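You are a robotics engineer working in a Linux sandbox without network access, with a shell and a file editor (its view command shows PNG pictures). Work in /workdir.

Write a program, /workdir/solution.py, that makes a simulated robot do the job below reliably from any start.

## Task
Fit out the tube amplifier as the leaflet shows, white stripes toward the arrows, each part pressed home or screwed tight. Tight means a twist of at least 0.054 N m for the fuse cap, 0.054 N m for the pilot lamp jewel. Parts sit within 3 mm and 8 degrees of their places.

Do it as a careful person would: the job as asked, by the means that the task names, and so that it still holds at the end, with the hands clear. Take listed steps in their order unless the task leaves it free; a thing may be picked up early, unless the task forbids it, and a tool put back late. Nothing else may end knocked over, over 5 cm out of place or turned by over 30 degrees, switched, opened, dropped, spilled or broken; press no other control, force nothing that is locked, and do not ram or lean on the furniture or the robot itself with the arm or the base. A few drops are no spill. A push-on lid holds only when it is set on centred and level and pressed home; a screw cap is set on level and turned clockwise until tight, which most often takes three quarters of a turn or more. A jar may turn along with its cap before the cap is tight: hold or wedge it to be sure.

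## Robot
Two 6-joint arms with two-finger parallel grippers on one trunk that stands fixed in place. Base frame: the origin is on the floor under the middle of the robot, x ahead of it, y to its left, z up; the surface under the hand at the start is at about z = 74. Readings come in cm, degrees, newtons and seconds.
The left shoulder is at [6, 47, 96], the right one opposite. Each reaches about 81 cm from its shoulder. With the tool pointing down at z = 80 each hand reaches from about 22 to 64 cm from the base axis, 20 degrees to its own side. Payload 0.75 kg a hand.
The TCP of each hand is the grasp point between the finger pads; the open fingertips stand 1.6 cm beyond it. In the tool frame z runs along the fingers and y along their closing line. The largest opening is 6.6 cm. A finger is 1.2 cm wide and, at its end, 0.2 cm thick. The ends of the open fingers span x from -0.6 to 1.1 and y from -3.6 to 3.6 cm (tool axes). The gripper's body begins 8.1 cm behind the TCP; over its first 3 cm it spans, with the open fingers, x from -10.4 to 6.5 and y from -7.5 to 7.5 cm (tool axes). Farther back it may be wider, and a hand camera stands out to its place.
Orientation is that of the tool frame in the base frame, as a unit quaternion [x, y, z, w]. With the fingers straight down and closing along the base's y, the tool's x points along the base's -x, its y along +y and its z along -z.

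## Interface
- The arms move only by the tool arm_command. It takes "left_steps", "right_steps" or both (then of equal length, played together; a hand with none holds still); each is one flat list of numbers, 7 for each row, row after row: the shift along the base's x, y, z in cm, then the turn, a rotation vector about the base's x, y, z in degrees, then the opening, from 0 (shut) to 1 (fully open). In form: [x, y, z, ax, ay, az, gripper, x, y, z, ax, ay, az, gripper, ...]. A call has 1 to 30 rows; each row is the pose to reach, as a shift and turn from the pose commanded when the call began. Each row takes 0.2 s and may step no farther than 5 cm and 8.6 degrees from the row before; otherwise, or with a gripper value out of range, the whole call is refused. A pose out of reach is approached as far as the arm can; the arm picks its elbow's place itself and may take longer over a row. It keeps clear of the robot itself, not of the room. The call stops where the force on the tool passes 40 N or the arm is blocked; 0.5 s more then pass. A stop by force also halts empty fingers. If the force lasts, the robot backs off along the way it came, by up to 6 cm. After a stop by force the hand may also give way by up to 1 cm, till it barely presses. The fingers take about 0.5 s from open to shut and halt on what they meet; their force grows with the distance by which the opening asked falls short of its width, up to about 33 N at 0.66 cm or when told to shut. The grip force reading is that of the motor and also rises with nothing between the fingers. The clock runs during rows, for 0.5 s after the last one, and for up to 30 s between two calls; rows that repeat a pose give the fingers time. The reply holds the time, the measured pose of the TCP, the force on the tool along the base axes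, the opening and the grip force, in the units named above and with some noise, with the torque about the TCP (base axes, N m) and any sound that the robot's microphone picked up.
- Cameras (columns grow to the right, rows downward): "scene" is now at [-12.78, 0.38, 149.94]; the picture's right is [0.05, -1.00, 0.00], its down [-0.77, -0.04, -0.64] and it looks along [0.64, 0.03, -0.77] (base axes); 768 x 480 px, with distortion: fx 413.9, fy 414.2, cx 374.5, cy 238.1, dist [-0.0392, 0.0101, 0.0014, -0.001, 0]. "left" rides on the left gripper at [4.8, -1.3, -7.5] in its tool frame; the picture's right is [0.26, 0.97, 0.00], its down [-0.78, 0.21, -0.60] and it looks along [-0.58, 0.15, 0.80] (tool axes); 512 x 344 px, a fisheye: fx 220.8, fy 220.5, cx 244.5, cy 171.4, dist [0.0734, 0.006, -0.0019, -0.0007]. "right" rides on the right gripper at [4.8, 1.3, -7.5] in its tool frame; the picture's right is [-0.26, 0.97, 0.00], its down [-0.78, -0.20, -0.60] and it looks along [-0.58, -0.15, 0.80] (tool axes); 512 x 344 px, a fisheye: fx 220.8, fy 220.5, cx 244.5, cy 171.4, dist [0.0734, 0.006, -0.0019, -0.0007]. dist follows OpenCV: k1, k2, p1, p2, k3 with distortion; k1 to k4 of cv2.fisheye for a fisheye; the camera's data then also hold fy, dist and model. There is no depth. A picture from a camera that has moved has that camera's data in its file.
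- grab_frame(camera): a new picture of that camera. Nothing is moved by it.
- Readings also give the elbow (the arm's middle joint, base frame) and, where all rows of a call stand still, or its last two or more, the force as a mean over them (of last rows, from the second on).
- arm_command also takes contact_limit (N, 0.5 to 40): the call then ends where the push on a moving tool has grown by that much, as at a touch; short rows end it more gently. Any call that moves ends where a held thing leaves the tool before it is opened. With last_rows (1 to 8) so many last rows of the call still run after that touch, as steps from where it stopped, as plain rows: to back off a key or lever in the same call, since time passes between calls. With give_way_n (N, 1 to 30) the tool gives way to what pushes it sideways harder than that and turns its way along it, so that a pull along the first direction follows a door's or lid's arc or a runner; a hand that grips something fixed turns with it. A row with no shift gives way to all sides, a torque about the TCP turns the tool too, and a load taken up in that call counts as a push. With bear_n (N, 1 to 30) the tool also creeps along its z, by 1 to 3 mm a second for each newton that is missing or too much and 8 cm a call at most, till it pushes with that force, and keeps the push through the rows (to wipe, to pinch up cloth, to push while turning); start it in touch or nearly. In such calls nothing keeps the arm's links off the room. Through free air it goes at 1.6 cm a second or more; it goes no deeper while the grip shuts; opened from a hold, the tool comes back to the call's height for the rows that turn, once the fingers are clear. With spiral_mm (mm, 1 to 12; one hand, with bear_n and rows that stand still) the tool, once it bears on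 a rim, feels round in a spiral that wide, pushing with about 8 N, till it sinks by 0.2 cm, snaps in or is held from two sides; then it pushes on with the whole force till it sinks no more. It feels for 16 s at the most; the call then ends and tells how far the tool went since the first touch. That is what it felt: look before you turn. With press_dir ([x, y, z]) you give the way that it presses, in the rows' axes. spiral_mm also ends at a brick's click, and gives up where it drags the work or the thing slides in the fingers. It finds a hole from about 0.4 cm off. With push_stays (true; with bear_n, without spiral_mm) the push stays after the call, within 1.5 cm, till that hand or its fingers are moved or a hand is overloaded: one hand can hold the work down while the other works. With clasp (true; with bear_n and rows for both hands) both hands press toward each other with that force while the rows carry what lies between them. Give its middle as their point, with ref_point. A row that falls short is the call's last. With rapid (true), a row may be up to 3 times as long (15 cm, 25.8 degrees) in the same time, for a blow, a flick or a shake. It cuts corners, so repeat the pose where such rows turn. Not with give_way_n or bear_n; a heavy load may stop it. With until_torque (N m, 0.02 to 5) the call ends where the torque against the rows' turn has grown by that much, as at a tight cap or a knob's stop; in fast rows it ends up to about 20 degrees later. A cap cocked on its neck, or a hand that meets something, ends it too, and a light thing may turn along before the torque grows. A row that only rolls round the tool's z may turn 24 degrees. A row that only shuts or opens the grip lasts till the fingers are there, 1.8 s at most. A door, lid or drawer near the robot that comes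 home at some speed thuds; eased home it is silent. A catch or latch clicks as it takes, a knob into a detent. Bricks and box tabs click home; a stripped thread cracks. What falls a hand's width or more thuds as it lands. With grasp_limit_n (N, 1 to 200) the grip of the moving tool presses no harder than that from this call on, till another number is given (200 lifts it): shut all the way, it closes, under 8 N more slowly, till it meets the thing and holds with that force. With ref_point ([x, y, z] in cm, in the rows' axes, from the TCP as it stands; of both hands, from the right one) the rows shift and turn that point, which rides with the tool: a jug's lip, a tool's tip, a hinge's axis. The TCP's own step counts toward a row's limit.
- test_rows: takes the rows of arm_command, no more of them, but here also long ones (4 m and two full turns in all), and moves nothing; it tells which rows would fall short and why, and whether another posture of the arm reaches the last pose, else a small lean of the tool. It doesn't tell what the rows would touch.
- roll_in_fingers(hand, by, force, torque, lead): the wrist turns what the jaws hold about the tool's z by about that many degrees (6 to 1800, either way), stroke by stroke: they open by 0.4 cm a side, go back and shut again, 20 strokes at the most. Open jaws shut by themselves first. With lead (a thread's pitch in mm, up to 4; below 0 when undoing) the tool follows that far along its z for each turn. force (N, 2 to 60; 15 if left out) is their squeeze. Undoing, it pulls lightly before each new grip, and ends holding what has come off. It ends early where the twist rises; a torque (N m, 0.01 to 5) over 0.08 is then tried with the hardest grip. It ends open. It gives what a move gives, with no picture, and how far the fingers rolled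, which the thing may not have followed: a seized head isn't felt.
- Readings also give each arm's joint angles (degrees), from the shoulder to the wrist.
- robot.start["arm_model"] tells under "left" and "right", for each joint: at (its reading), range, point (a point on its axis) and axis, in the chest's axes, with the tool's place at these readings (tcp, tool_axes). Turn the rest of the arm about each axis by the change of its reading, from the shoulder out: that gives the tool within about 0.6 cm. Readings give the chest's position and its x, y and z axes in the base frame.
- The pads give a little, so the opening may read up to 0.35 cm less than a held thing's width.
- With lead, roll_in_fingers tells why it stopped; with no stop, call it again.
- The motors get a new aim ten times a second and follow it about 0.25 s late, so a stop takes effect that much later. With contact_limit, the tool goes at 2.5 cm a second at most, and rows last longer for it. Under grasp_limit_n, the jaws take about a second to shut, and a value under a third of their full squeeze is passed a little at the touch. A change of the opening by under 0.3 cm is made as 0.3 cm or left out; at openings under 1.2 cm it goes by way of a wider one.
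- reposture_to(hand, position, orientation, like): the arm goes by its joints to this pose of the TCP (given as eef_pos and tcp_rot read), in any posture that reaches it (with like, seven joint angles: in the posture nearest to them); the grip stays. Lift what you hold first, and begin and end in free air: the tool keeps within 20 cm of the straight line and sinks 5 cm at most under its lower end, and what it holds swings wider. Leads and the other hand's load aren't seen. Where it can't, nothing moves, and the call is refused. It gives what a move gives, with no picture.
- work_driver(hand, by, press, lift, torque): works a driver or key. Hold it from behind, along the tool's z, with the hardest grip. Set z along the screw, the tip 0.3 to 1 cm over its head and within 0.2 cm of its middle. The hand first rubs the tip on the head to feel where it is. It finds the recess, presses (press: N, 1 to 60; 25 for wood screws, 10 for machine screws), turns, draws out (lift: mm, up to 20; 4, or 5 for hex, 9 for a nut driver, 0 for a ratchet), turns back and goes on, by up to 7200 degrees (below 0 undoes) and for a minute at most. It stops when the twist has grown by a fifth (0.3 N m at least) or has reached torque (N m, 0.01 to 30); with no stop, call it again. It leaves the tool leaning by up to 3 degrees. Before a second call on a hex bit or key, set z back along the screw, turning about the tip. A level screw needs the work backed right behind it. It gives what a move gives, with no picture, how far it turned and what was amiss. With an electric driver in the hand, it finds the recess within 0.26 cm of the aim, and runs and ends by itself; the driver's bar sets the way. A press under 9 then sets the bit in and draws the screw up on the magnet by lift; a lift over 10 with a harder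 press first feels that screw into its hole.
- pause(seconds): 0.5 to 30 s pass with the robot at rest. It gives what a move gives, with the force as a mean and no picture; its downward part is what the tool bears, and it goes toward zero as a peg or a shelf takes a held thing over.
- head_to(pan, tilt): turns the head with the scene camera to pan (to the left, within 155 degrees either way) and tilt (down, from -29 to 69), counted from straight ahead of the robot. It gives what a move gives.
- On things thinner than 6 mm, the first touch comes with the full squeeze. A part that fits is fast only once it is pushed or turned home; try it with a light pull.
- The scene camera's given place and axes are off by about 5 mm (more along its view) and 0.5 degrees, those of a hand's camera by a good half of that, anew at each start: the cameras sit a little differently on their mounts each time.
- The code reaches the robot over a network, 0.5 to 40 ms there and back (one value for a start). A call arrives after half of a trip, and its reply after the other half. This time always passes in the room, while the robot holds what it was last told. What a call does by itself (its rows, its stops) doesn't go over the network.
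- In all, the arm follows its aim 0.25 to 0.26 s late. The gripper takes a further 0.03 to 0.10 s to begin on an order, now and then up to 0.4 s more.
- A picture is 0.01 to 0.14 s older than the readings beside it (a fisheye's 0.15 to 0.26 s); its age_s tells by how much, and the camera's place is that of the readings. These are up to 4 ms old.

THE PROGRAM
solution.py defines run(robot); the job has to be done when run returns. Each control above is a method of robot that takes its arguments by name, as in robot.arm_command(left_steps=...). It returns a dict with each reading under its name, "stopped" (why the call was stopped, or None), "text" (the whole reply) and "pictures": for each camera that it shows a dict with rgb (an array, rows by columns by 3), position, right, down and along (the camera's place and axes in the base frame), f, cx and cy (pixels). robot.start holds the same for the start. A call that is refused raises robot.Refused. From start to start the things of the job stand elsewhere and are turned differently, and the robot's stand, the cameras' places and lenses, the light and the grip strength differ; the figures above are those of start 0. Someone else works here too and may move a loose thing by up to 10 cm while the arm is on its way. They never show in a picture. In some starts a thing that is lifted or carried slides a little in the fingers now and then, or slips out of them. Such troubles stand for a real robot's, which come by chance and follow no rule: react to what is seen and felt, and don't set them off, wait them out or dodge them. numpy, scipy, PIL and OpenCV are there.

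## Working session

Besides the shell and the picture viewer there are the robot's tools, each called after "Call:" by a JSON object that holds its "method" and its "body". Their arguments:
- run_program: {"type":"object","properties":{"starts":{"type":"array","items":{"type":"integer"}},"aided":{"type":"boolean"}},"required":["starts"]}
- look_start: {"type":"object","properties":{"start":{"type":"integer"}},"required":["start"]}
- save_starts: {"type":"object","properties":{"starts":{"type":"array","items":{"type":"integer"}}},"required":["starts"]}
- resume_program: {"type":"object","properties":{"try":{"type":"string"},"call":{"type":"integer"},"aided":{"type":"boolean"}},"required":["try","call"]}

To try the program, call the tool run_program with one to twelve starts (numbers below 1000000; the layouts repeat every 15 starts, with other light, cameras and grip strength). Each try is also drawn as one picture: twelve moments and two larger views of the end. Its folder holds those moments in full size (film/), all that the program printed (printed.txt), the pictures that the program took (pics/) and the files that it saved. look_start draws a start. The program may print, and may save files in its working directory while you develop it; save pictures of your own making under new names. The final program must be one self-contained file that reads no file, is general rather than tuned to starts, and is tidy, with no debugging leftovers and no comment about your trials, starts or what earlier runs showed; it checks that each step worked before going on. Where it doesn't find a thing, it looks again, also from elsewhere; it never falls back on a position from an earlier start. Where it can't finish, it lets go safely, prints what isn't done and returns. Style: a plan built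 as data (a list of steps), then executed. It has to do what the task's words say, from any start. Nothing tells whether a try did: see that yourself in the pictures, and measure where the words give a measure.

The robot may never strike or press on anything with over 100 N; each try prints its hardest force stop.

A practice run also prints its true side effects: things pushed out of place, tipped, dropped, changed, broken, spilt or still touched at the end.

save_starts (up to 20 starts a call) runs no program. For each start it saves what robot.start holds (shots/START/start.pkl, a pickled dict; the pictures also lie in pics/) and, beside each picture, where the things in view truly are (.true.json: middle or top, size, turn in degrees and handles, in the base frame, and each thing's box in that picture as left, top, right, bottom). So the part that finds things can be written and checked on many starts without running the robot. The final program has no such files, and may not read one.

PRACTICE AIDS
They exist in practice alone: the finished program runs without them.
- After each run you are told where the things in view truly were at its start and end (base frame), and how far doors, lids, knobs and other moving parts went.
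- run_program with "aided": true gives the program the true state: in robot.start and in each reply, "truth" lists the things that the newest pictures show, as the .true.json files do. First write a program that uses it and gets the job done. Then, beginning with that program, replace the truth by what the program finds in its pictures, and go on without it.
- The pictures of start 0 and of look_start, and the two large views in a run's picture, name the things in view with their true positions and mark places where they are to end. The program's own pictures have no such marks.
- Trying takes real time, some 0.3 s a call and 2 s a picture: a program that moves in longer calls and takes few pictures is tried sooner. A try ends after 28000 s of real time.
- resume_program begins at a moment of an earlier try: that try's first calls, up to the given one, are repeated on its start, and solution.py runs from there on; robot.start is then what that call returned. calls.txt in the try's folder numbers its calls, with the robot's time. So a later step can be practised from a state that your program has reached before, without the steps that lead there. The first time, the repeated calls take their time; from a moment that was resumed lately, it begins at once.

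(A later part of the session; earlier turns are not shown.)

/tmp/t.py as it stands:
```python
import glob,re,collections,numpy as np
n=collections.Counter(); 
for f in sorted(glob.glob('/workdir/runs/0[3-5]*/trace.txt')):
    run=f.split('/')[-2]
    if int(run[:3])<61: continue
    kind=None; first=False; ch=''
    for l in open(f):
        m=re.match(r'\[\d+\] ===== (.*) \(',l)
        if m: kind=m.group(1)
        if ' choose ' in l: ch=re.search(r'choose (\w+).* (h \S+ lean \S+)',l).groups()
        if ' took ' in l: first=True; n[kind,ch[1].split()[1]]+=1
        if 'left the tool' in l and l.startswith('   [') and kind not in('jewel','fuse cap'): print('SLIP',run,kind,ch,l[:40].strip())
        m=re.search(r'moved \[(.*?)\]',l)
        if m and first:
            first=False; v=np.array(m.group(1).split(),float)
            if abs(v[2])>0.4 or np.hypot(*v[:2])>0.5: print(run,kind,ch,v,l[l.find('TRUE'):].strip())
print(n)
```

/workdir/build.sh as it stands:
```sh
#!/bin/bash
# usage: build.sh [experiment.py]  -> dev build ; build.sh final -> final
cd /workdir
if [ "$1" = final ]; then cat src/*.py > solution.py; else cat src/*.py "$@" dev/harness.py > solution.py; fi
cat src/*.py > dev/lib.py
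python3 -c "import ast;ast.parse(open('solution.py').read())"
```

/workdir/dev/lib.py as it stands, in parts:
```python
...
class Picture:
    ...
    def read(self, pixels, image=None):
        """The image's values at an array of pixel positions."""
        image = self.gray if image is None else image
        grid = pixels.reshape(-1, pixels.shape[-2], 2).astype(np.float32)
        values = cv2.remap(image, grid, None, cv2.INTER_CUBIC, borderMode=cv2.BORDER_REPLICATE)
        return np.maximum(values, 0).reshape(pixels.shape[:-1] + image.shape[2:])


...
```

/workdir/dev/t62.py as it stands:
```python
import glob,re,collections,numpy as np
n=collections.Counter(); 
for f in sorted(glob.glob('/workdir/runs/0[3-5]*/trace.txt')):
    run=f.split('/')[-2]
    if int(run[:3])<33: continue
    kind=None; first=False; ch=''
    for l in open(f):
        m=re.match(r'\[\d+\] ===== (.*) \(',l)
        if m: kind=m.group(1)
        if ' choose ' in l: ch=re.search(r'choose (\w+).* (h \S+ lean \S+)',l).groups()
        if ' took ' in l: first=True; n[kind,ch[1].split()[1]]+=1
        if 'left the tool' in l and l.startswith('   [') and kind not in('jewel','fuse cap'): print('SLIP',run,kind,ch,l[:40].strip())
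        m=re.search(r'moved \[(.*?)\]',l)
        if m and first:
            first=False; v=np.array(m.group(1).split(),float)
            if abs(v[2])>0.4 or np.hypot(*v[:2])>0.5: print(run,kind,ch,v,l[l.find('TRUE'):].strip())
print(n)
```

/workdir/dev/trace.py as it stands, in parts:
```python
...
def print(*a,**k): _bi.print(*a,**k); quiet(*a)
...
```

```bash
cd /workdir && sed 's/<33: continue/!=61: continue/' dev/t62.py > /tmp/t.py; sed -i 's/0\[3-5\]\*/061*/' /tmp/t.py; python3 /tmp/t.py; sed -n '/^\[230\] =====/,/END fit/p' runs/061_start160/trace.txt | cut -c1-200; sed -n '/^\[99\] =====/,/END fit/p' runs/061_start88/trace.txt | cut -c1-200; grep -B14 "MISS 4.6" runs/061_start156/trace.txt | cut -c1-200
```

```text
SLIP 061_start147 rectifier ('right', 'h 10.7 lean 24') [190] stopped in row 5 (right hand):
061_start149 power tube ('left', 'h 6.5 lean 36') [-0.03  0.05 -0.91] TRUE d [ 0.06 -0.19 -0.17] yaw 0 tilt 0
061_start88 power tube ('left', 'h 6.5 lean 24') [ 0.    0.01 -0.66] TRUE d [ 0.06 -0.14 -0.22] yaw 1 tilt 0
061_start95 power tube ('left', 'h 6.5 lean 24') [-0.02  0.03 -0.41] TRUE d [ 0.07 -0.13 -0.15] yaw 1 tilt 0
061_start99 power tube ('left', 'h 6.5 lean 42') [ 0.02 -0.06 -0.45] TRUE d [-0.23 -0.31 -0.26] yaw 0 tilt 2
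Counter({('power tube', '6.5'): 41, ('capacitor', '5.8'): 20, ('rectifier', '10.7'): 11})
[230] ===== capacitor (14.5, 1.0)
[237] choose right [ 61.95 -29.45  74.8 ] cost 0.1 h 5.8 lean 24 head 72 turn -30 sure 11.2 views 2 
[240]  locate 1 True 0.79 [ 61.95 -29.46] TRUE d [ 0.01 -0.35  0.  ] yaw 30 tilt 0
[242]  locate 1 True 0.70 [ 61.98 -29.46] TRUE d [-0.   -0.38  0.  ] yaw 30 tilt 0
[242]  locate 2 True 0.70 [ 61.97 -29.46] TRUE d [ 0.   -0.37  0.  ] yaw 30 tilt 0
[245]  lower h 0.07 off [0.03 0.03] rot [ 0.  -0.2  0.1] F [5.0, 1.3, 4.4]
[246]  took opening 3.38 of 3.42 pad off [0.02 0.01 0.02]
[249]   stripe 0 turn 0 sure 11.2
[249]  view fits 0.63 0.62 0.62 0.63 0.37 0.35 own moved [0.   0.01 0.02] marks 16 at [14.49  0.98  3.91] yaw 0.0 tilt [ 0.1 -0.4] TRUE d [-0.04 -0.28 -0.11] yaw 0 tilt 0
[251]   stripe 1 turn 1 sure 11.2
[251]  view fits 0.60 0.62 0.62 0.62 0.36 0.34 own moved [-0.01  0.05  0.02] marks 16 at [14.41  1.08  3.12] yaw 1.1 tilt [ 0.3 -0.2] TRUE d [ 0.06 -0.29 -0.12] yaw 0 tilt 0
[257]  lower h 1.23 off [0.16 0.06] rot [0.2 0.9 0.4] F [-11.9, -6.2, 5.6]
[261]  pressed [14.38  1.02  0.69] yaw 0.4 tilt [0.4 1. ] []
   [266] heard: snap
[267]  pressed [14.59  0.73  0.22] yaw 0.8 tilt [-0.1  1.3] ['snap']
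[268]  rocks fit 0.62 [-0.04  0.01  0.09] tilt [-0.83 -1.27] marks 17 TRUE d [ 0.04 -0.42  0.  ] yaw 0 tilt 1
   [277] stops so far: 1, the hardest at 40 N | stopped in row 4 (right hand): the force on the tool passed its limit at 40 N (the readings are from after the stop); the commanded pose is now the meas
[278]  pressed [14.41  1.02  0.21] yaw 0.4 tilt [ 1.1 -1.2] []
[279]  rocks fit 0.61 [-0.02 -0.02  0.08] tilt [-0.68 -0.44] marks 17 TRUE d [ 0.05 -0.32  0.  ] yaw 0 tilt 0
[280]  rocks fit 0.63 [-0.02 -0.02  0.09] tilt [-0.66 -0.4 ] marks 17 TRUE d [ 0.05 -0.32  0.  ] yaw 0 tilt 0
[280]   stripe -1 turn -1 sure 11.2
[280]  MISS 0.7 -0.6 TRUE d [ 0.05 -0.32  0.  ] yaw 0 tilt 0
[283]  END fit 0.64 [-0.06 -0.02  0.15] tilt 0.5 marks 16 TRUE d [ 0.05 -0.32  0.  ] yaw 0 tilt 0
[99] ===== power tube (-2.9000000000000004, 1.0)
[99] choose left [61.55 42.03 74.8 ] cost 0.7 h 6.5 lean 24 head -18 turn -24 sure 22.7 views 10 
[101]  locate 1 True 0.53 [61.59 42.09] TRUE d [ 0.09 -0.21  0.  ] yaw 24 tilt 0
[104]  locate 1 True 0.60 [61.57 42.1 ] TRUE d [ 0.1  -0.19  0.  ] yaw 24 tilt 0
[104]  locate 2 True 0.59 [61.58 42.1 ] TRUE d [ 0.09 -0.2   0.  ] yaw 24 tilt 0
[107]  lower h -0.21 off [-0.24  0.01] rot [0.3 0.5 0.1] F [-5.8, 1.0, 4.3]
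[111]  took opening 2.88 of 3.10 pad off [-0.01  0.1  -0.31]
[118]   stripe 0 turn 0 sure 22.7
[118]  view fits 0.39 0.51 0.51 0.51 0.51 0.39 0.36 0.50 0.50 0.53 0.51 0.36 0.34 0.50 0.50 0.53 0.50 0.32 own moved [ 0.    0.01 -0.66] marks 20 at [-2.82  0.98  4.62] yaw -0.0 tilt [-0.2 -0.3] TRUE 
[124]   stripe -0 turn 0 sure 22.7
[124]  view fits 0.36 0.47 0.50 0.47 0.48 0.40 0.35 0.47 0.51 0.52 0.48 0.37 0.33 0.47 0.51 0.51 0.48 0.34 own moved [ 0.02  0.01 -0.66] marks 20 at [-2.84  1.06  4.58] yaw -0.0 tilt [-0.1 -0.3] TRUE 
[135]  lower h 0.25 off [ 0.2  -0.18] rot [1.1 1.1 0.1] F [-21.5, 21.6, 4.0]
   [140] stops so far: 1, the hardest at 40 N | stopped in row 4 (left hand): the force on the tool passed its limit at 40 N (the readings are from after the stop); the commanded pose is now the measu
[141]  pressed [-2.79  1.1   0.45] yaw 0.1 tilt [1.1 1.1] []
   [145] heard: snap | stops so far: 1, the hardest at 40 N
[146]  pressed [-3.13  0.8   0.41] yaw 0.2 tilt [2.3 1.8] ['snap']
[147]  rocks fit 0.51 [-0.    0.03  0.08] tilt [ 0.85 -1.16] marks 25 TRUE d [ 0.14 -0.15  0.  ] yaw 1 tilt 1
[147]   stripe 1 turn 1 sure 22.3
[147]  MISS 1.1 1.2 TRUE d [ 0.14 -0.15  0.  ] yaw 1 tilt 1
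[150]  END fit 0.53 [0.   0.   0.18] tilt 0.3 marks 30 TRUE d [ 0.04 -0.15  0.  ] yaw 1 tilt 0
[96]  locate 1 True 0.51 [58.82 41.17] TRUE d [ 0.08 -0.04  0.  ] yaw 39 tilt 0
[98]  locate 1 True 0.59 [58.8  41.13] TRUE d [ 0.05 -0.02  0.  ] yaw 39 tilt 0
[98]  locate 2 True 0.54 [58.81 41.14] TRUE d [ 0.06 -0.03  0.  ] yaw 39 tilt 0
[100]  lower h 0.09 off [ 0.19 -0.02] rot [ 0.2 -0.5 -0.2] F [3.5, 0.4, 4.5]
[102]  took opening 2.94 of 3.10 pad off [-0.04  0.04 -0.09]
[105]   stripe -2 turn -2 sure 15.8
[105]  view fits 0.51 0.51 0.51 0.47 0.35 0.32 own moved [-0.06 -0.04 -0.01] marks 9 at [-2.99  0.8   3.79] yaw -2.1 tilt [-0.2  0.9] TRUE d [ 0.02 -0.2   0.01] yaw -1 tilt 0
[108]   stripe 1 turn 1 sure 16.4
[108]  view fits 0.53 0.55 0.55 0.46 0.40 0.38 own moved [-0.04 -0.02  0.01] marks 11 at [-2.8   1.04  2.69] yaw 0.8 tilt [-0.1 -0.3] TRUE d [-0.05 -0.23  0.01] yaw 1 tilt 0
[118]  lower h 0.06 off [ 0.29 -0.17] rot [ 1.  -0.4  0.3] F [4.3, -5.7, 9.3]
   [119] heard: snap
[120]  pressed [-2.97  1.03  0.23] yaw 1.5 tilt [1.1 0.2] ['snap']
[121]  rocks fit 0.52 [-0.01  0.01 -0.03] tilt [ 0.92 -0.44] marks 10 TRUE d [ 0.05 -0.2   0.  ] yaw -5 tilt 0
[121]   stripe -5 turn -6 sure -8.2
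[121]  MISS 4.6 -4.5 TRUE d [ 0.05 -0.2   0.  ] yaw -5 tilt 0
```

```bash
cd /workdir && ./build.sh final && cp -r src dev/src_062 && cp solution.py dev/solution_062.py && md5sum solution.py; diff dev/solution_059.py solution.py
```

```text
bfb7c41a37e31e05519d9b81696e57a7  solution.py
1229a1230
> SHALLOW_COST = 0.6  # for each cm that a grip lies nearer to the part's top than need be
1290c1291
<                         + ((grip.lean - kind.lean) / rad(40)) ** 2)
---
>                         + ((grip.lean - kind.lean) / rad(40)) ** 2 + SHALLOW_COST * (grip.height - min(kind.grips)))
```

Call:
{"method": "run_program", "body": {"starts": [165,166,167,168,169,170,171,172,173,174,175,176]}}

```text
start 165: the program ran to its end; ended at 1816 s after 1111 calls; force stops 0; side effects: none; picture: runs/062_start165/film.png
truly, at the start (base frame, cm): amplifier chassis middle [47.4, 8.9, 80.1], turned -89.0 degrees; power tube middle [66.8, 47.5, 80.2], turned -79.0 degrees; power tube middle [65.8, 41.1, 80.2], turned -134.0 degrees; power tube middle [64.9, 34.8, 80.2], turned -99.0 degrees; power tube middle [60.8, 48.4, 80.2], turned -44.0 degrees; rectifier tube middle [69.7, -23.5, 81.0], turned -111.0 degrees; plug-in capacitor middle [69.3, -16.7, 79.2], turned -56.0 degrees; plug-in capacitor middle [70.1, -29.7, 79.2], turned -136.0 degrees; preamp tube middle [59.9, 42.0, 78.3], turned -119.0 degrees; tube shield middle [28.8, 26.9, 77.1], turned -113.0 degrees; control knob middle [34.4, -13.6, 75.0], turned -103.0 degrees; preamp tube middle [58.9, 35.7, 78.3], turned -59.0 degrees; tube shield middle [46.5, 42.5, 77.1], turned -65.0 degrees; control knob middle [53.8, -27.0, 75.0], turned -65.0 degrees; preamp tube middle [53.4,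 36.5, 78.3], turned -89.0 degrees; tube shield middle [42.9, 31.2, 77.1], turned -113.0 degrees
truly, at the end (base frame, cm): amplifier chassis middle [47.4, 8.9, 80.1], turned -89.0 degrees; power tube middle [48.2, 11.8, 85.3], turned -88.0 degrees; power tube middle [48.1, 17.6, 85.3], turned -90.0 degrees; power tube middle [48.0, 23.4, 85.3], turned -89.0 degrees; power tube middle [48.3, 6.0, 85.3], turned -88.0 degrees; rectifier tube middle [48.4, 0.2, 86.0], turned -90.0 degrees; plug-in capacitor middle [43.0, -3.3, 84.3], turned -90.0 degrees; plug-in capacitor middle [48.4, -5.6, 84.3], turned -90.0 degrees; tube shield middle [42.7, 14.7, 82.8], turned 138.0 degrees; control knob middle [38.6, 0.3, 80.9], turned -8.0 degrees; tube shield middle [42.8, 8.9, 82.8], turned 135.0 degrees; control knob middle [38.6, -5.7, 80.9], turned 84.0 degrees; tube shield middle [42.7, 20.5, 82.8], turned 7.0 degrees; control knob middle [38.5, 6.3, 80.9], turned 77.0 degrees; fuse cap middle [42.9, 3.1, 82.1], turned 83.0 degrees; pilot lamp jewel middle [38.0, 23.8, 81.0], turned 151.0 degrees
All parts are fitted.

start 166: the program ran to its end; ended at 1589 s after 988 calls; force stops 0; side effects: none; picture: runs/062_start166/film.png
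truly, at the start (base frame, cm): amplifier chassis middle [55.1, 1.3, 80.1], turned -90.0 degrees; power tube middle [62.0, 37.1, 80.2], turned -69.0 degrees; power tube middle [62.1, 30.7, 80.2], turned -124.0 degrees; power tube middle [62.3, 24.3, 80.2], turned -89.0 degrees; power tube middle [56.0, 36.9, 80.2], turned -34.0 degrees; rectifier tube middle [66.6, -35.0, 81.0], turned -120.0 degrees; plug-in capacitor middle [67.2, -28.2, 79.2], turned -65.0 degrees; plug-in capacitor middle [66.0, -41.1, 79.2], turned -145.0 degrees; preamp tube middle [56.1, 30.5, 78.3], turned -109.0 degrees; tube shield middle [32.4, 12.0, 77.1], turned -125.0 degrees; control knob middle [34.2, -19.8, 75.0], turned -114.0 degrees; preamp tube middle [56.3, 24.1, 78.3], turned -49.0 degrees; tube shield middle [35.6, 20.4, 77.1], turned -74.0 degrees; control knob middle [52.9, -32.1, 75.0], turned -124.0 degrees; preamp tube middle [50.7, 24.0, 78.3], turned -79.0 degrees; tube shield middle [29.8, 25.0, 77.1], turned -98.0 degrees
truly, at the end (base frame, cm): amplifier chassis middle [55.1, 1.3, 80.1], turned -90.0 degrees; power tube middle [55.9, 4.2, 85.3], turned -88.0 degrees; power tube middle [55.9, 10.0, 85.3], turned -90.0 degrees; power tube middle [55.9, 15.8, 85.3], turned -88.0 degrees; power tube middle [56.0, -1.6, 85.3], turned -88.0 degrees; rectifier tube middle [56.0, -7.4, 86.0], turned -90.0 degrees; plug-in capacitor middle [50.6, -10.9, 84.3], turned -89.0 degrees; plug-in capacitor middle [56.0, -13.2, 84.3], turned -89.0 degrees; tube shield middle [50.5, 1.3, 82.8], turned 31.0 degrees; control knob middle [46.2, -13.2, 80.9], turned 11.0 degrees; tube shield middle [50.5, 7.1, 82.8], turned 77.0 degrees; control knob middle [46.2, -1.2, 80.9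], turned 44.0 degrees; tube shield middle [50.5, 12.9, 82.8], turned 52.0 degrees; control knob middle [46.2, -7.2, 80.9], turned 22.0 degrees; fuse cap middle [50.6, -4.5, 82.1], turned 125.0 degrees; pilot lamp jewel middle [45.9, 16.3, 81.0], turned 118.0 degrees
All parts are fitted.

start 167: the program ran to its end; ended at 1950 s after 1275 calls; force stops 1, the hardest at 40 N; side effects: none; picture: runs/062_start167/film.png
truly, at the start (base frame, cm): amplifier chassis middle [55.7, 9.6, 80.1], turned -84.0 degrees; power tube middle [65.2, 48.9, 80.2], turned -90.0 degrees; power tube middle [63.0, 42.9, 80.2], turned -145.0 degrees; power tube middle [60.8, 36.9, 80.2], turned -110.0 degrees; power tube middle [59.6, 51.0, 80.2], turned -55.0 degrees; rectifier tube middle [67.1, -25.9, 81.0], turned -124.0 degrees; plug-in capacitor middle [68.2, -19.2, 79.2], turned -69.0 degrees; plug-in capacitor middle [66.1, -32.0, 79.2], turned -149.0 degrees; preamp tube middle [57.4, 45.0, 78.3], turned -130.0 degrees; tube shield middle [31.3, 26.9, 77.1], turned -89.0 degrees; control knob middle [29.6, -8.5, 75.0], turned -93.0 degrees; preamp tube middle [55.2, 38.9, 78.3], turned -70.0 degrees; tube shield middle [37.3, 33.5, 77.1], turned -96.0 degrees; control knob middle [28.7, -15.3, 75.0], turned -65.0 degrees; preamp tube middle [49.9, 40.8, 78.3], turned -100.0 degrees; tube shield middle [32.2, 44.4, 77.1], turned -59.0 degrees
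truly, at the end (base frame, cm): amplifier chassis middle [55.7, 9.6, 80.1], turned -84.0 degrees; power tube middle [56.2, 12.5, 85.3], turned -83.0 degrees; power tube middle [55.0, 24.1, 85.3], turned -84.0 degrees; power tube middle [55.6, 18.3, 85.3], turned -84.0 degrees; power tube middle [56.8, 6.8, 85.3], turned -83.0 degrees; rectifier tube middle [57.4, 1.0, 86.0], turned -82.0 degrees; plug-in capacitor middle [52.3, -3.0, 84.3], turned -85.0 degrees; plug-in capacitor middle [57.9, -4.8, 84.3], turned -82.0 degrees; tube shield middle [50.5, 14.9, 82.8], turned 151.0 degrees; control knob middle [47.0, 6.2, 80.9], turned 31.0 degrees; tube shield middle [51.1, 9.1, 82.8], turned 127.0 degrees; control knob middle [48.2, -5.8, 80.9], turned 62.0 degrees; tube shield middle [49.9, 20.7, 82.8], turned 148.0 degrees; control knob middle [47.6, 0.2, 80.9], turned 42.0 degrees; fuse cap middle [51.7, 3.3, 82.1], turned 170.0 degrees; pilot lamp jewel middle [45.0, 23.6, 81.0], turned -173.0 degrees
All parts are fitted.

start 168: the program ran to its end; ended at 1488 s after 916 calls; force stops 0; side effects: none; picture: runs/062_start168/film.png
truly, at the start (base frame, cm): amplifier chassis middle [50.4, -0.7, 80.1], turned -77.0 degrees; glass fuse middle [53.5, -28.7, 76.0], turned -95.0 degrees; power tube middle [59.4, 40.9, 80.2], turned -73.0 degrees; power tube middle [59.0, 34.5, 80.2], turned -128.0 degrees; power tube middle [58.7, 28.1, 80.2], turned -93.0 degrees; power tube middle [53.4, 41.3, 80.2], turned -38.0 degrees; rectifier tube middle [58.9, -32.6, 81.0], turned -120.0 degrees; plug-in capacitor middle [59.4, -25.8, 79.2], turned -65.0 degrees; plug-in capacitor middle [58.3, -38.7, 79.2], turned -145.0 degrees; preamp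 tube middle [53.1, 34.9, 78.3], turned -113.0 degrees; tube shield middle [30.5, 19.2, 77.1], turned -59.0 degrees; control knob middle [29.0, -13.0, 75.0], turned -74.0 degrees; preamp tube middle [52.7, 28.5, 78.3], turned -53.0 degrees; tube shield middle [39.2, 25.5, 77.1], turned -85.0 degrees; control knob middle [38.5, -27.4, 75.0], turned -88.0 degrees; preamp tube middle [47.1, 28.8, 78.3], turned -83.0 degrees
truly, at the end (base frame, cm): amplifier chassis middle [50.4, -0.7, 80.1], turned -77.0 degrees; power tube middle [49.2, 8.0, 85.3], turned -76.0 degrees; power tube middle [51.8, -3.3, 85.3], turned -77.0 degrees; power tube middle [50.5, 2.3, 85.3], turned -78.0 degrees; power tube middle [47.9, 13.6, 85.3], turned -77.0 degrees; rectifier tube middle [53.1, -9.0, 86.0], turned -78.0 degrees; plug-in capacitor middle [48.6, -13.6, 84.3], turned -76.0 degrees; plug-in capacitor middle [54.4, -14.6, 84.3], turned -78.0 degrees; tube shield middle [44.6, 3.9, 82.8], turned -170.0 degrees; control knob middle [42.2, -5.1, 80.9], turned 65.0 degrees; tube shield middle [45.9, -1.7, 82.8], turned 141.0 degrees; control knob middle [43.5, -11.0, 80.9], turned 43.0 degrees; tube shield middle [43.3, 9.6, 82.8], turned 159.0 degrees; control knob middle [44.9, -16.8, 80.9], turned 61.0 degrees; fuse cap middle [47.2, -7.4, 82.1], turned 61.0 degrees; pilot lamp jewel middle [38.1, 11.9, 81.0], turned 147.0 degrees
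All parts are fitted.

start 169: the program ran to its end; ended at 1609 s after 982 calls; force stops 0; side effects: none; picture: runs/062_start169/film.png
truly, at the start (base frame, cm): amplifier chassis middle [49.8, -2.7, 80.1], turned -89.0 degrees; power tube middle [66.0, 39.0, 80.2], turned -87.0 degrees; power tube middle [64.2, 32.8, 80.2], turned -142.0 degrees; power tube middle [62.4, 26.7, 80.2], turned -107.0 degrees; power tube middle [60.3, 40.7, 80.2], turned -52.0 degrees; rectifier tube middle [59.6, -35.6, 81.0], turned -108.0 degrees; plug-in capacitor middle [58.8, -28.9, 79.2], turned -53.0 degrees; plug-in capacitor middle [60.3, -41.8, 79.2], turned -133.0 degrees; preamp tube middle [58.5, 34.5, 78.3], turned -127.0 degrees; tube shield middle [39.7, 23.9, 77.1], turned -105.0 degrees; control knob middle [29.2, -13.6, 75.0], turned -65.0 degrees; preamp tube middle [56.7, 28.4, 78.3], turned -67.0 degrees; tube shield middle [34.6, 15.3, 77.1], turned -114.0 degrees; control knob middle [38.7, -25.6, 75.0], turned -102.0 degrees; preamp tube middle [51.3, 30.0, 78.3], turned -97.0 degrees; tube shield middle [32.2, 26.9, 77.1], turned -117.0 degrees
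truly, at the end (base frame, cm): amplifier chassis middle [49.8, -2.8, 80.1], turned -89.0 degrees; power tube middle [50.6, 0.2, 85.3], turned -88.0 degrees; power tube middle [50.4, 6.0, 85.3], turned -88.0 degrees; power tube middle [50.3, 11.8, 85.3], turned -89.0 degrees; power tube middle [50.7, -5.6, 85.3], turned -87.0 degrees; rectifier tube middle [50.8, -11.4, 86.0], turned -88.0 degrees; plug-in capacitor middle [45.5, -15.1, 84.3], turned -90.0 degrees; plug-in capacitor middle [50.9, -17.2, 84.3], turned -88.0 degrees; tube shield middle [45.2, -2.9, 82.8], turned 111.0 degrees; control knob middle [40.9, -5.5, 80.9], turned 59.0 degrees; tube shield middle [45.0, 8.7, 82.8], turned 55.0 degrees; control knob middle [41.2, -17.5, 80.9], turned 126.0 degrees; tube shield middle [45.1, 2.9, 82.8], turned 118.0 degrees; control knob middle [41.0, -11.5, 80.9], turned -53.0 degrees; fuse cap middle [45.4, -8.7, 82.1], turned 127.0 degrees; pilot lamp jewel middle [40.3, 12.0, 81.0], turned 145.0 degrees
fit: the knob is not where it was
All parts are fitted.

start 170: the program ran to its end; ended at 1667 s after 1040 calls; force stops 0; side effects: none; picture: runs/062_start170/film.png
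truly, at the start (base frame, cm): amplifier chassis middle [51.3, -0.8, 80.1], turned -92.0 degrees; power tube middle [57.3, 43.2, 80.2], turned -35.0 degrees; power tube middle [61.0, 38.0, 80.2], turned -90.0 degrees; power tube middle [64.6, 32.8, 80.2], turned -55.0 degrees; power tube middle [52.4, 39.8, 80.2], turned 0.0 degrees; rectifier tube middle [64.4, -34.6, 81.0], turned -109.0 degrees; plug-in capacitor middle [63.6, -27.9, 79.2], turned -54.0 degrees; plug-in capacitor middle [65.0, -40.8, 79.2], turned -134.0 degrees; preamp tube middle [56.1, 34.6, 78.3], turned -75.0 degrees; tube shield middle [38.0, 22.9, 77.1], turned -98.0 degrees; control knob middle [31.4, -23.4, 75.0], turned -125.0 degrees; preamp tube middle [59.7, 29.3, 78.3], turned -15.0 degrees; tube shield middle [37.3, 28.4, 77.1], turned -115.0 degrees; control knob middle [39.8, -31.1, 75.0], turned -86.0 degrees; preamp tube middle [55.2, 26.1, 78.3], turned -45.0 degrees; tube shield middle [28.3, 23.1, 77.1], turned -84.0 degrees
truly, at the end (base frame, cm): amplifier chassis middle [51.3, -0.8, 80.1], turned -92.0 degrees; power tube middle [52.2, 2.1, 85.3], turned -92.0 degrees; power tube middle [52.4, 7.9, 85.3], turned -91.0 degrees; power tube middle [52.6, 13.7, 85.3], turned -92.0 degrees; power tube middle [52.1, -3.7, 85.3], turned -90.0 degrees; rectifier tube middle [51.9, -9.5, 86.0], turned -92.0 degrees; plug-in capacitor middle [46.4, -12.9, 84.3], turned -92.0 degrees; plug-in capacitor middle [51.6, -15.3, 84.3], turned -93.0 degrees; tube shield middle [46.7, -0.7, 82.8], turned 47.0 degrees; control knob middle [41.9, -15.0, 80.9], turned 44.0 degrees; tube shield middle [47.1, 10.9, 82.8], turned 26.0 degrees; control knob middle [42.1, -9.0, 80.9],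 turned -35.0 degrees; tube shield middle [46.9, 5.1, 82.8], turned 78.0 degrees; control knob middle [42.3, -3.0, 80.9], turned -163.0 degrees; fuse cap middle [46.6, -6.5, 82.1], turned 34.0 degrees; pilot lamp jewel middle [42.6, 14.5, 81.0], turned 77.0 degrees
All parts are fitted.

start 171: the program ran to its end; ended at 1633 s after 1004 calls; force stops 0; side effects: none; picture: runs/062_start171/film.png
truly, at the start (base frame, cm): amplifier chassis middle [49.9, -1.2, 80.1], turned -86.0 degrees; power tube middle [59.1, 40.5, 80.2], turned -47.0 degrees; power tube middle [61.5, 34.6, 80.2], turned -102.0 degrees; power tube middle [64.0, 28.7, 80.2], turned -67.0 degrees; power tube middle [53.5, 38.2, 80.2], turned -12.0 degrees; rectifier tube middle [63.8, -31.8, 81.0], turned -116.0 degrees; plug-in capacitor middle [63.9, -25.0, 79.2], turned -61.0 degrees; plug-in capacitor middle [63.7, -38.0, 79.2], turned -141.0 degrees; preamp tube middle [56.0, 32.3, 78.3], turned -87.0 degrees; tube shield middle [36.1, 21.7, 77.1], turned -81.0 degrees; control knob middle [42.3, -24.6, 75.0], turned -105.0 degrees; preamp tube middle [58.5, 26.4, 78.3], turned -27.0 degrees; tube shield middle [40.0, 27.7, 77.1], turned -119.0 degrees; control knob middle [50.3, -34.9, 75.0], turned -113.0 degrees; preamp tube middle [53.3, 24.3, 78.3], turned -57.0 degrees; tube shield middle [29.7, 22.7, 77.1], turned -55.0 degrees
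truly, at the end (base frame, cm): amplifier chassis middle [49.9, -1.2, 80.1], turned -86.0 degrees; power tube middle [50.5, 1.7, 85.3], turned -86.0 degrees; power tube middle [50.1, 7.5, 85.3], turned -87.0 degrees; power tube middle [49.7, 13.3, 85.3], turned -84.0 degrees; power tube middle [50.9, -4.0, 85.3], turned -87.0 degrees; rectifier tube middle [51.3, -9.8, 86.0], turned -86.0 degrees; plug-in capacitor middle [46.1, -13.7, 84.3], turned -86.0 degrees; plug-in capacitor middle [51.6, -15.6, 84.3], turned -86.0 degrees; tube shield middle [44.9, 4.3, 82.8], turned 153.0 degrees; control knob middle [41.9, -16.3, 80.9], turned 98.0 degrees; tube shield middle [45.3, -1.5, 82.8], turned 96.0 degrees; control knob middle [41.1, -4.3, 80.9], turned 50.0 degrees; tube shield middle [44.5, 10.1, 82.8], turned 172.0 degrees; control knob middle [41.5, -10.3, 80.9], turned 16.0 degrees; fuse cap middle [45.7, -7.3, 82.1], turned 76.0 degrees; pilot lamp jewel middle [39.7, 13.1, 81.0], turned -169.0 degrees
All parts are fitted.

start 172: the program ran to its end; ended at 1680 s after 1055 calls; force stops 0; side effects: none; picture: runs/062_start172/film.png
truly, at the start (base frame, cm): amplifier chassis middle [49.9, -0.5, 80.1], turned -90.0 degrees; power tube middle [64.6, 40.2, 80.2], turned -57.0 degrees; power tube middle [66.0, 33.9, 80.2], turned -112.0 degrees; power tube middle [67.4, 27.7, 80.2], turned -77.0 degrees; power tube middle [58.7, 38.8, 80.2], turned -22.0 degrees; rectifier tube middle [62.0, -35.3, 81.0], turned -110.0 degrees; plug-in capacitor middle [61.4, -28.5, 79.2], turned -55.0 degrees; plug-in capacitor middle [62.5, -41.5, 79.2], turned -135.0 degrees; preamp tube middle [60.2, 32.6, 78.3], turned -97.0 degrees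; tube shield middle [38.2, 21.9, 77.1], turned -101.0 degrees; control knob middle [48.1, -22.3, 75.0], turned -109.0 degrees; preamp tube middle [61.6, 26.3, 78.3], turned -37.0 degrees; tube shield middle [39.2, 26.7, 77.1], turned -86.0 degrees; control knob middle [32.8, -19.8, 75.0], turned -81.0 degrees; preamp tube middle [56.1, 25.1, 78.3], turned -67.0 degrees; tube shield middle [46.3, 34.9, 77.1], turned -56.0 degrees
truly, at the end (base frame, cm): amplifier chassis middle [49.9, -0.5, 80.1], turned -90.0 degrees; power tube middle [50.7, 2.4, 85.3], turned -91.0 degrees; power tube middle [50.7, 8.2, 85.3], turned -89.0 degrees; power tube middle [50.7, 14.0, 85.3], turned -89.0 degrees; power tube middle [50.6, -3.4, 85.3], turned -90.0 degrees; rectifier tube middle [50.6, -9.2, 86.0], turned -91.0 degrees; plug-in capacitor middle [45.1, -12.7, 84.3], turned -88.0 degrees; plug-in capacitor middle [50.6, -15.0, 84.3], turned -91.0 degrees; tube shield middle [45.3, 11.1, 82.8], turned 57.0 degrees; control knob middle [40.8, -15.0, 80.9], turned 107.0 degrees; tube shield middle [45.3, 5.3, 82.8], turned 40.0 degrees; control knob middle [40.8, -9.0, 80.9], turned 27.0 degrees; tube shield middle [45.3, -0.5, 82.8], turned 78.0 degrees; control knob middle [40.8, -3.0, 80.9], turned -175.0 degrees; fuse cap middle [45.2, -6.3, 82.1], turned 152.0 degrees; pilot lamp jewel middle [40.7, 14.5, 81.0], turned 108.0 degrees
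All parts are fitted.

start 173: the program ran to its end; ended at 1613 s after 978 calls; force stops 0; side effects: none; picture: runs/062_start173/film.png
truly, at the start (base frame, cm): amplifier chassis middle [48.9, 0.3, 80.1], turned -88.0 degrees; power tube middle [70.0, 39.1, 80.2], turned -77.0 degrees; power tube middle [69.1, 32.8, 80.2], turned -132.0 degrees; power tube middle [68.3, 26.5, 80.2], turned -97.0 degrees; power tube middle [64.0, 39.9, 80.2], turned -42.0 degrees; rectifier tube middle [62.0, -31.6, 81.0], turned -88.0 degrees; plug-in capacitor middle [58.9, -25.6, 79.2], turned -33.0 degrees; plug-in capacitor middle [64.7, -37.2, 79.2], turned -113.0 degrees; preamp tube middle [63.2, 33.6, 78.3], turned -117.0 degrees; tube shield middle [43.3, 22.1, 77.1], turned -66.0 degrees; control knob middle [38.0, -23.3, 75.0], turned -96.0 degrees; preamp tube middle [62.4, 27.2, 78.3], turned -57.0 degrees; tube shield middle [40.4, 27.5, 77.1], turned -88.0 degrees; control knob middle [43.6, -22.8, 75.0], turned -122.0 degrees; preamp tube middle [56.8, 28.0, 78.3], turned -87.0 degrees; tube shield middle [31.9, 30.4, 77.1], turned -95.0 degrees
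truly, at the end (base frame, cm): amplifier chassis middle [48.9, 0.3, 80.1], turned -88.0 degrees; power tube middle [49.8, -2.6, 85.3], turned -88.0 degrees; power tube middle [49.4, 9.0, 85.3], turned -88.0 degrees; power tube middle [49.2, 14.8, 85.3], turned -87.0 degrees; power tube middle [49.6, 3.2, 85.3], turned -86.0 degrees; rectifier tube middle [50.0, -8.4, 86.0], turned -88.0 degrees; plug-in capacitor middle [44.7, -12.1, 84.3], turned -86.0 degrees; plug-in capacitor middle [50.1, -14.2, 84.3], turned -87.0 degrees; tube shield middle [43.9, 11.7, 82.8], turned 33.0 degrees; control knob middle [40.0, -2.5, 80.9], turned 119.0 degrees; tube shield middle [44.3, 0.1, 82.8], turned 61.0 degrees; control knob middle [40.4, -14.5, 80.9], turned 30.0 degrees; tube shield middle [44.1, 5.9, 82.8], turned 50.0 degrees; control knob middle [40.2, -8.5, 80.9], turned 1.0 degrees; fuse cap middle [44.5, -5.7, 82.1], turned 61.0 degrees; pilot lamp jewel middle [39.2, 15.0, 81.0], turned 139.0 degrees
fit: the knob is not where it was
All parts are fitted.

start 174: the program ran to its end; ended at 1799 s after 1136 calls; force stops 0; side effects: none; picture: runs/062_start174/film.png
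truly, at the start (base frame, cm): amplifier chassis middle [57.6, -3.0, 80.1], turned -94.0 degrees; power tube middle [59.7, 37.1, 80.2], turned -58.0 degrees; power tube middle [61.0, 30.8, 80.2], turned -113.0 degrees; power tube middle [62.4, 24.6, 80.2], turned -78.0 degrees; power tube middle [53.8, 35.8, 80.2], turned -23.0 degrees; rectifier tube middle [59.7, -36.9, 81.0], turned -105.0 degrees; plug-in capacitor middle [58.5, -30.2, 79.2], turned -50.0 degrees; plug-in capacitor middle [60.8, -43.0, 79.2], turned -130.0 degrees; preamp tube middle [55.2, 29.5, 78.3], turned -98.0 degrees; tube shield middle [31.7, 14.3, 77.1], turned -92.0 degrees; control knob middle [38.2, -15.9, 75.0], turned -92.0 degrees; preamp tube middle [56.5, 23.3, 78.3], turned -38.0 degrees; tube shield middle [38.9, 25.2, 77.1], turned -99.0 degrees; control knob middle [37.8, -24.1, 75.0], turned -114.0 degrees; preamp tube middle [51.1, 22.1, 78.3], turned -68.0 degrees; tube shield middle [32.6, 21.7, 77.1], turned -112.0 degrees
truly, at the end (base frame, cm): amplifier chassis middle [57.6, -3.0, 80.1], turned -94.0 degrees; power tube middle [59.1, 5.6, 85.3], turned -95.0 degrees; power tube middle [59.5, 11.4, 85.3], turned -95.0 degrees; power tube middle [58.6, -0.2, 85.3], turned -94.0 degrees; power tube middle [58.2, -6.0, 85.3], turned -94.0 degrees; rectifier tube middle [57.7, -11.7, 86.0], turned -95.0 degrees; plug-in capacitor middle [52.1, -14.8, 84.3], turned -95.0 degrees; plug-in capacitor middle [57.2, -17.5, 84.3], turned -94.0 degrees; tube shield middle [53.0, -2.7, 82.8], turned 124.0 degrees; control knob middle [48.5, -4.8, 80.9], turned 40.0 degrees; tube shield middle [53.5, 3.1, 82.8], turned 117.0 degrees; control knob middle [48.0, -10.8,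 80.9], turned -1.0 degrees; tube shield middle [53.9, 8.9, 82.8], turned 128.0 degrees; control knob middle [47.5, -16.8, 80.9], turned 59.0 degrees; fuse cap middle [52.6, -8.4, 82.1], turned -1.0 degrees; pilot lamp jewel middle [49.6, 12.7, 81.0], turned -142.0 degrees
All parts are fitted.

start 175: the program ran to its end; ended at 1271 s after 832 calls; force stops 1, the hardest at 40 N; side effects: none; picture: runs/062_start175/film.png
truly, at the start (base frame, cm): amplifier chassis middle [58.1, -2.6, 80.1], turned -84.0 degrees; power tube middle [65.5, 39.3, 80.2], turned -63.0 degrees; power tube middle [66.3, 32.9, 80.2], turned -118.0 degrees; power tube middle [67.1, 26.5, 80.2], turned -83.0 degrees; power tube middle [59.6, 38.5, 80.2], turned -28.0 degrees; rectifier tube middle [63.2, -36.2, 81.0], turned -109.0 degrees; plug-in capacitor middle [62.4, -29.4, 79.2], turned -54.0 degrees; plug-in capacitor middle [63.9, -42.3, 79.2], turned -134.0 degrees; preamp tube middle [60.3, 32.2, 78.3], turned -103.0 degrees; tube shield middle [37.4, 23.9, 77.1], turned -57.0 degrees; control knob middle [32.8, -21.5, 75.0], turned -73.0 degrees; preamp tube middle [61.1, 25.8, 78.3], turned -43.0 degrees; tube shield middle [43.0, 19.9, 77.1], turned -73.0 degrees; control knob middle [46.7, -34.9, 75.0], turned -111.0 degrees; preamp tube middle [55.5, 25.1, 78.3], turned -73.0 degrees; tube shield middle [45.8, 28.5, 77.1], turned -88.0 degrees
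truly, at the end (base frame, cm): amplifier chassis middle [58.1, -2.6, 80.1], turned -84.0 degrees; glass fuse middle [54.1, -8.9, 81.2], turned 178.0 degrees; power tube middle [58.6, 0.4, 85.3], turned -84.0 degrees; power tube middle [58.0, 6.1, 85.3], turned -83.0 degrees; power tube middle [57.4, 11.9, 85.3], turned -83.0 degrees; power tube middle [59.1, -5.4, 85.3], turned -84.0 degrees; rectifier tube middle [59.7, -11.2, 86.0], turned -85.0 degrees; plug-in capacitor middle [54.7, -15.2, 84.3], turned -84.0 degrees; plug-in capacitor middle [60.3, -17.0, 84.3], turned -85.0 degrees; preamp tube middle [53.5, -3.1, 82.7], turned -84.0 degrees; tube shield middle [37.4, 23.9, 77.1], turned -57.0 degrees; control knob middle [32.8, -21.5, 75.0], turned -73.0 degrees; preamp tube middle [52.9, 2.7, 82.7], turned -85.0 degrees; tube shield middle [43.0, 19.9, 77.1], turned -73.0 degrees; control knob middle [46.7, -34.9, 75.0], turned -111.0 degrees; preamp tube middle [52.3, 8.5, 82.7], turned -84.0 degrees
fit: there is no free way for the right arm
recover: there is no free way for the right arm
recover: there is no free way for the right arm
park: there is no free way for the right arm
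Not done: the shield at 0.0, -4.4 cm from the middle of the chassis.
Not done: the shield at -5.8, -4.4 cm from the middle of the chassis.
Not done: the shield at -11.6, -4.4 cm from the middle of the chassis.
Not done: the jewel at -15.0, -9.0 cm from the middle of the chassis.
Not done: the knob at 2.5, -8.8 cm from the middle of the chassis.
Not done: the knob at 8.5, -8.8 cm from the middle of the chassis.
Not done: the knob at 14.5, -8.8 cm from the middle of the chassis.

start 176: the program ran to its end; ended at 1655 s after 1043 calls; force stops 0; side effects: none; picture: runs/062_start176/film.png
truly, at the start (base frame, cm): amplifier chassis middle [55.0, -2.1, 80.1], turned -91.0 degrees; power tube middle [62.1, 37.1, 80.2], turned -76.0 degrees; power tube middle [61.4, 30.7, 80.2], turned -131.0 degrees; power tube middle [60.8, 24.3, 80.2], turned -96.0 degrees; power tube middle [56.1, 37.7, 80.2], turned -41.0 degrees; rectifier tube middle [59.1, -36.2, 81.0], turned -107.0 degrees; plug-in capacitor middle [58.2, -29.4, 79.2], turned -52.0 degrees; plug-in capacitor middle [59.9, -42.3, 79.2], turned -132.0 degrees; preamp tube middle [55.5, 31.3, 78.3], turned -116.0 degrees; tube shield middle [33.4, 16.8, 77.1], turned -115.0 degrees; control knob middle [34.0, -24.1, 75.0], turned -55.0 degrees; preamp tube middle [54.8, 25.0, 78.3], turned -56.0 degrees; tube shield middle [34.1, 29.9, 77.1], turned -77.0 degrees; control knob middle [27.3, -20.1, 75.0], turned -103.0 degrees; preamp tube middle [49.2, 25.5, 78.3], turned -86.0 degrees; tube shield middle [32.0, 22.4, 77.1], turned -75.0 degrees
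truly, at the end (base frame, cm): amplifier chassis middle [55.0, -2.1, 80.1], turned -91.0 degrees; power tube middle [55.9, 0.8, 85.3], turned -92.0 degrees; power tube middle [56.0, 6.6, 85.3], turned -90.0 degrees; power tube middle [56.2, 12.4, 85.3], turned -91.0 degrees; power tube middle [55.8, -5.0, 85.3], turned -91.0 degrees; rectifier tube middle [55.6, -10.8, 86.0], turned -92.0 degrees; plug-in capacitor middle [50.1, -14.2, 84.3], turned -92.0 degrees; plug-in capacitor middle [55.5, -16.6, 84.3], turned -92.0 degrees; preamp tube middle [50.6, 3.8, 82.7], turned -93.0 degrees; tube shield middle [50.4, -2.0, 82.8], turned 30.0 degrees; control knob middle [46.0, -4.4, 80.9], turned 154.0 degrees; tube shield middle [50.7, 9.6, 82.8], turned 66.0 degrees; control knob middle [45.7, -16.4, 80.9], turned 119.0 degrees; tube shield middle [50.6, 3.8, 82.8], turned 75.0 degrees; control knob middle [45.8, -10.4, 80.9], turned 91.0 degrees; fuse cap middle [50.3, -7.8, 82.1], turned 101.0 degrees
All parts are fitted.
```

```bash
cd /workdir && tail -22 runs/062_start175/calls.txt | tr '\n' ';'; ls runs/062_start175/pics/*.png | tail -6; python3 - <<'E'
import json,glob
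for f in sorted(glob.glob('/workdir/runs/062_start175/pics/*.json'))[-3:]: print(f, open(f).read()[:600])
E
```

```text
811 1240.1 s arm_command;812 1241.6 s arm_command;813 1242.8 s arm_command;814 1244.5 s arm_command;815 1247.2 s arm_command;816 1248.4 s arm_command;817 1250.1 s arm_command;818 1251.4 s arm_command;819 1252.8 s arm_command;820 1254.1 s arm_command;821 1255.2 s arm_command;822 1256.8 s arm_command;823 1259.1 s arm_command;824 1260.3 s arm_command;825 1262.0 s arm_command;826 1263.5 s arm_command;827 1265.1 s arm_command;828 1266.6 s arm_command;829 1267.8 s arm_command;830 1269.1 s arm_command;831 1271.4 s arm_command;832 1271.5 s grab_frame;runs/062_start175/pics/590_right.png
runs/062_start175/pics/595_right.png
runs/062_start175/pics/607_right.png
runs/062_start175/pics/610_right.png
runs/062_start175/pics/622_right.png
runs/062_start175/pics/889_right.png
/workdir/runs/062_start175/pics/610_right.json {"position": [46.46, -10.25, 91.22], "right": [-0.2383, 0.97, 0.0481], "down": [0.5384, 0.0908, 0.8378], "along": [0.8083, 0.2256, -0.5439], "f": 220.8, "cx": 244.5, "cy": 171.4, "fy": 220.5, "dist": [0.0734, 0.006, -0.0019, -0.0007], "model": "fisheye", "age_s": 0.221}
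/workdir/runs/062_start175/pics/622_right.json {"position": [46.54, -10.25, 91.47], "right": [-0.2466, 0.9679, 0.0484], "down": [0.5377, 0.0951, 0.8378], "along": [0.8062, 0.2325, -0.5439], "f": 220.8, "cx": 244.5, "cy": 171.4, "fy": 220.5, "dist": [0.0734, 0.006, -0.0019, -0.0007], "model": "fisheye", "age_s": 0.206}
/workdir/runs/062_start175/pics/889_right.json {"position": [48.57, -3.47, 91.89], "right": [0.6123, 0.7869, 0.0762], "down": [0.3972, -0.3895, 0.8309], "along": [0.6836, -0.4786, -0.5511], "f": 220.8, "cx": 244.5, "cy": 171.4, "fy": 220.5, "dist": [0.0734, 0.006, -0.0019, -0.0007], "model": "fisheye", "age_s": 0.2}
```

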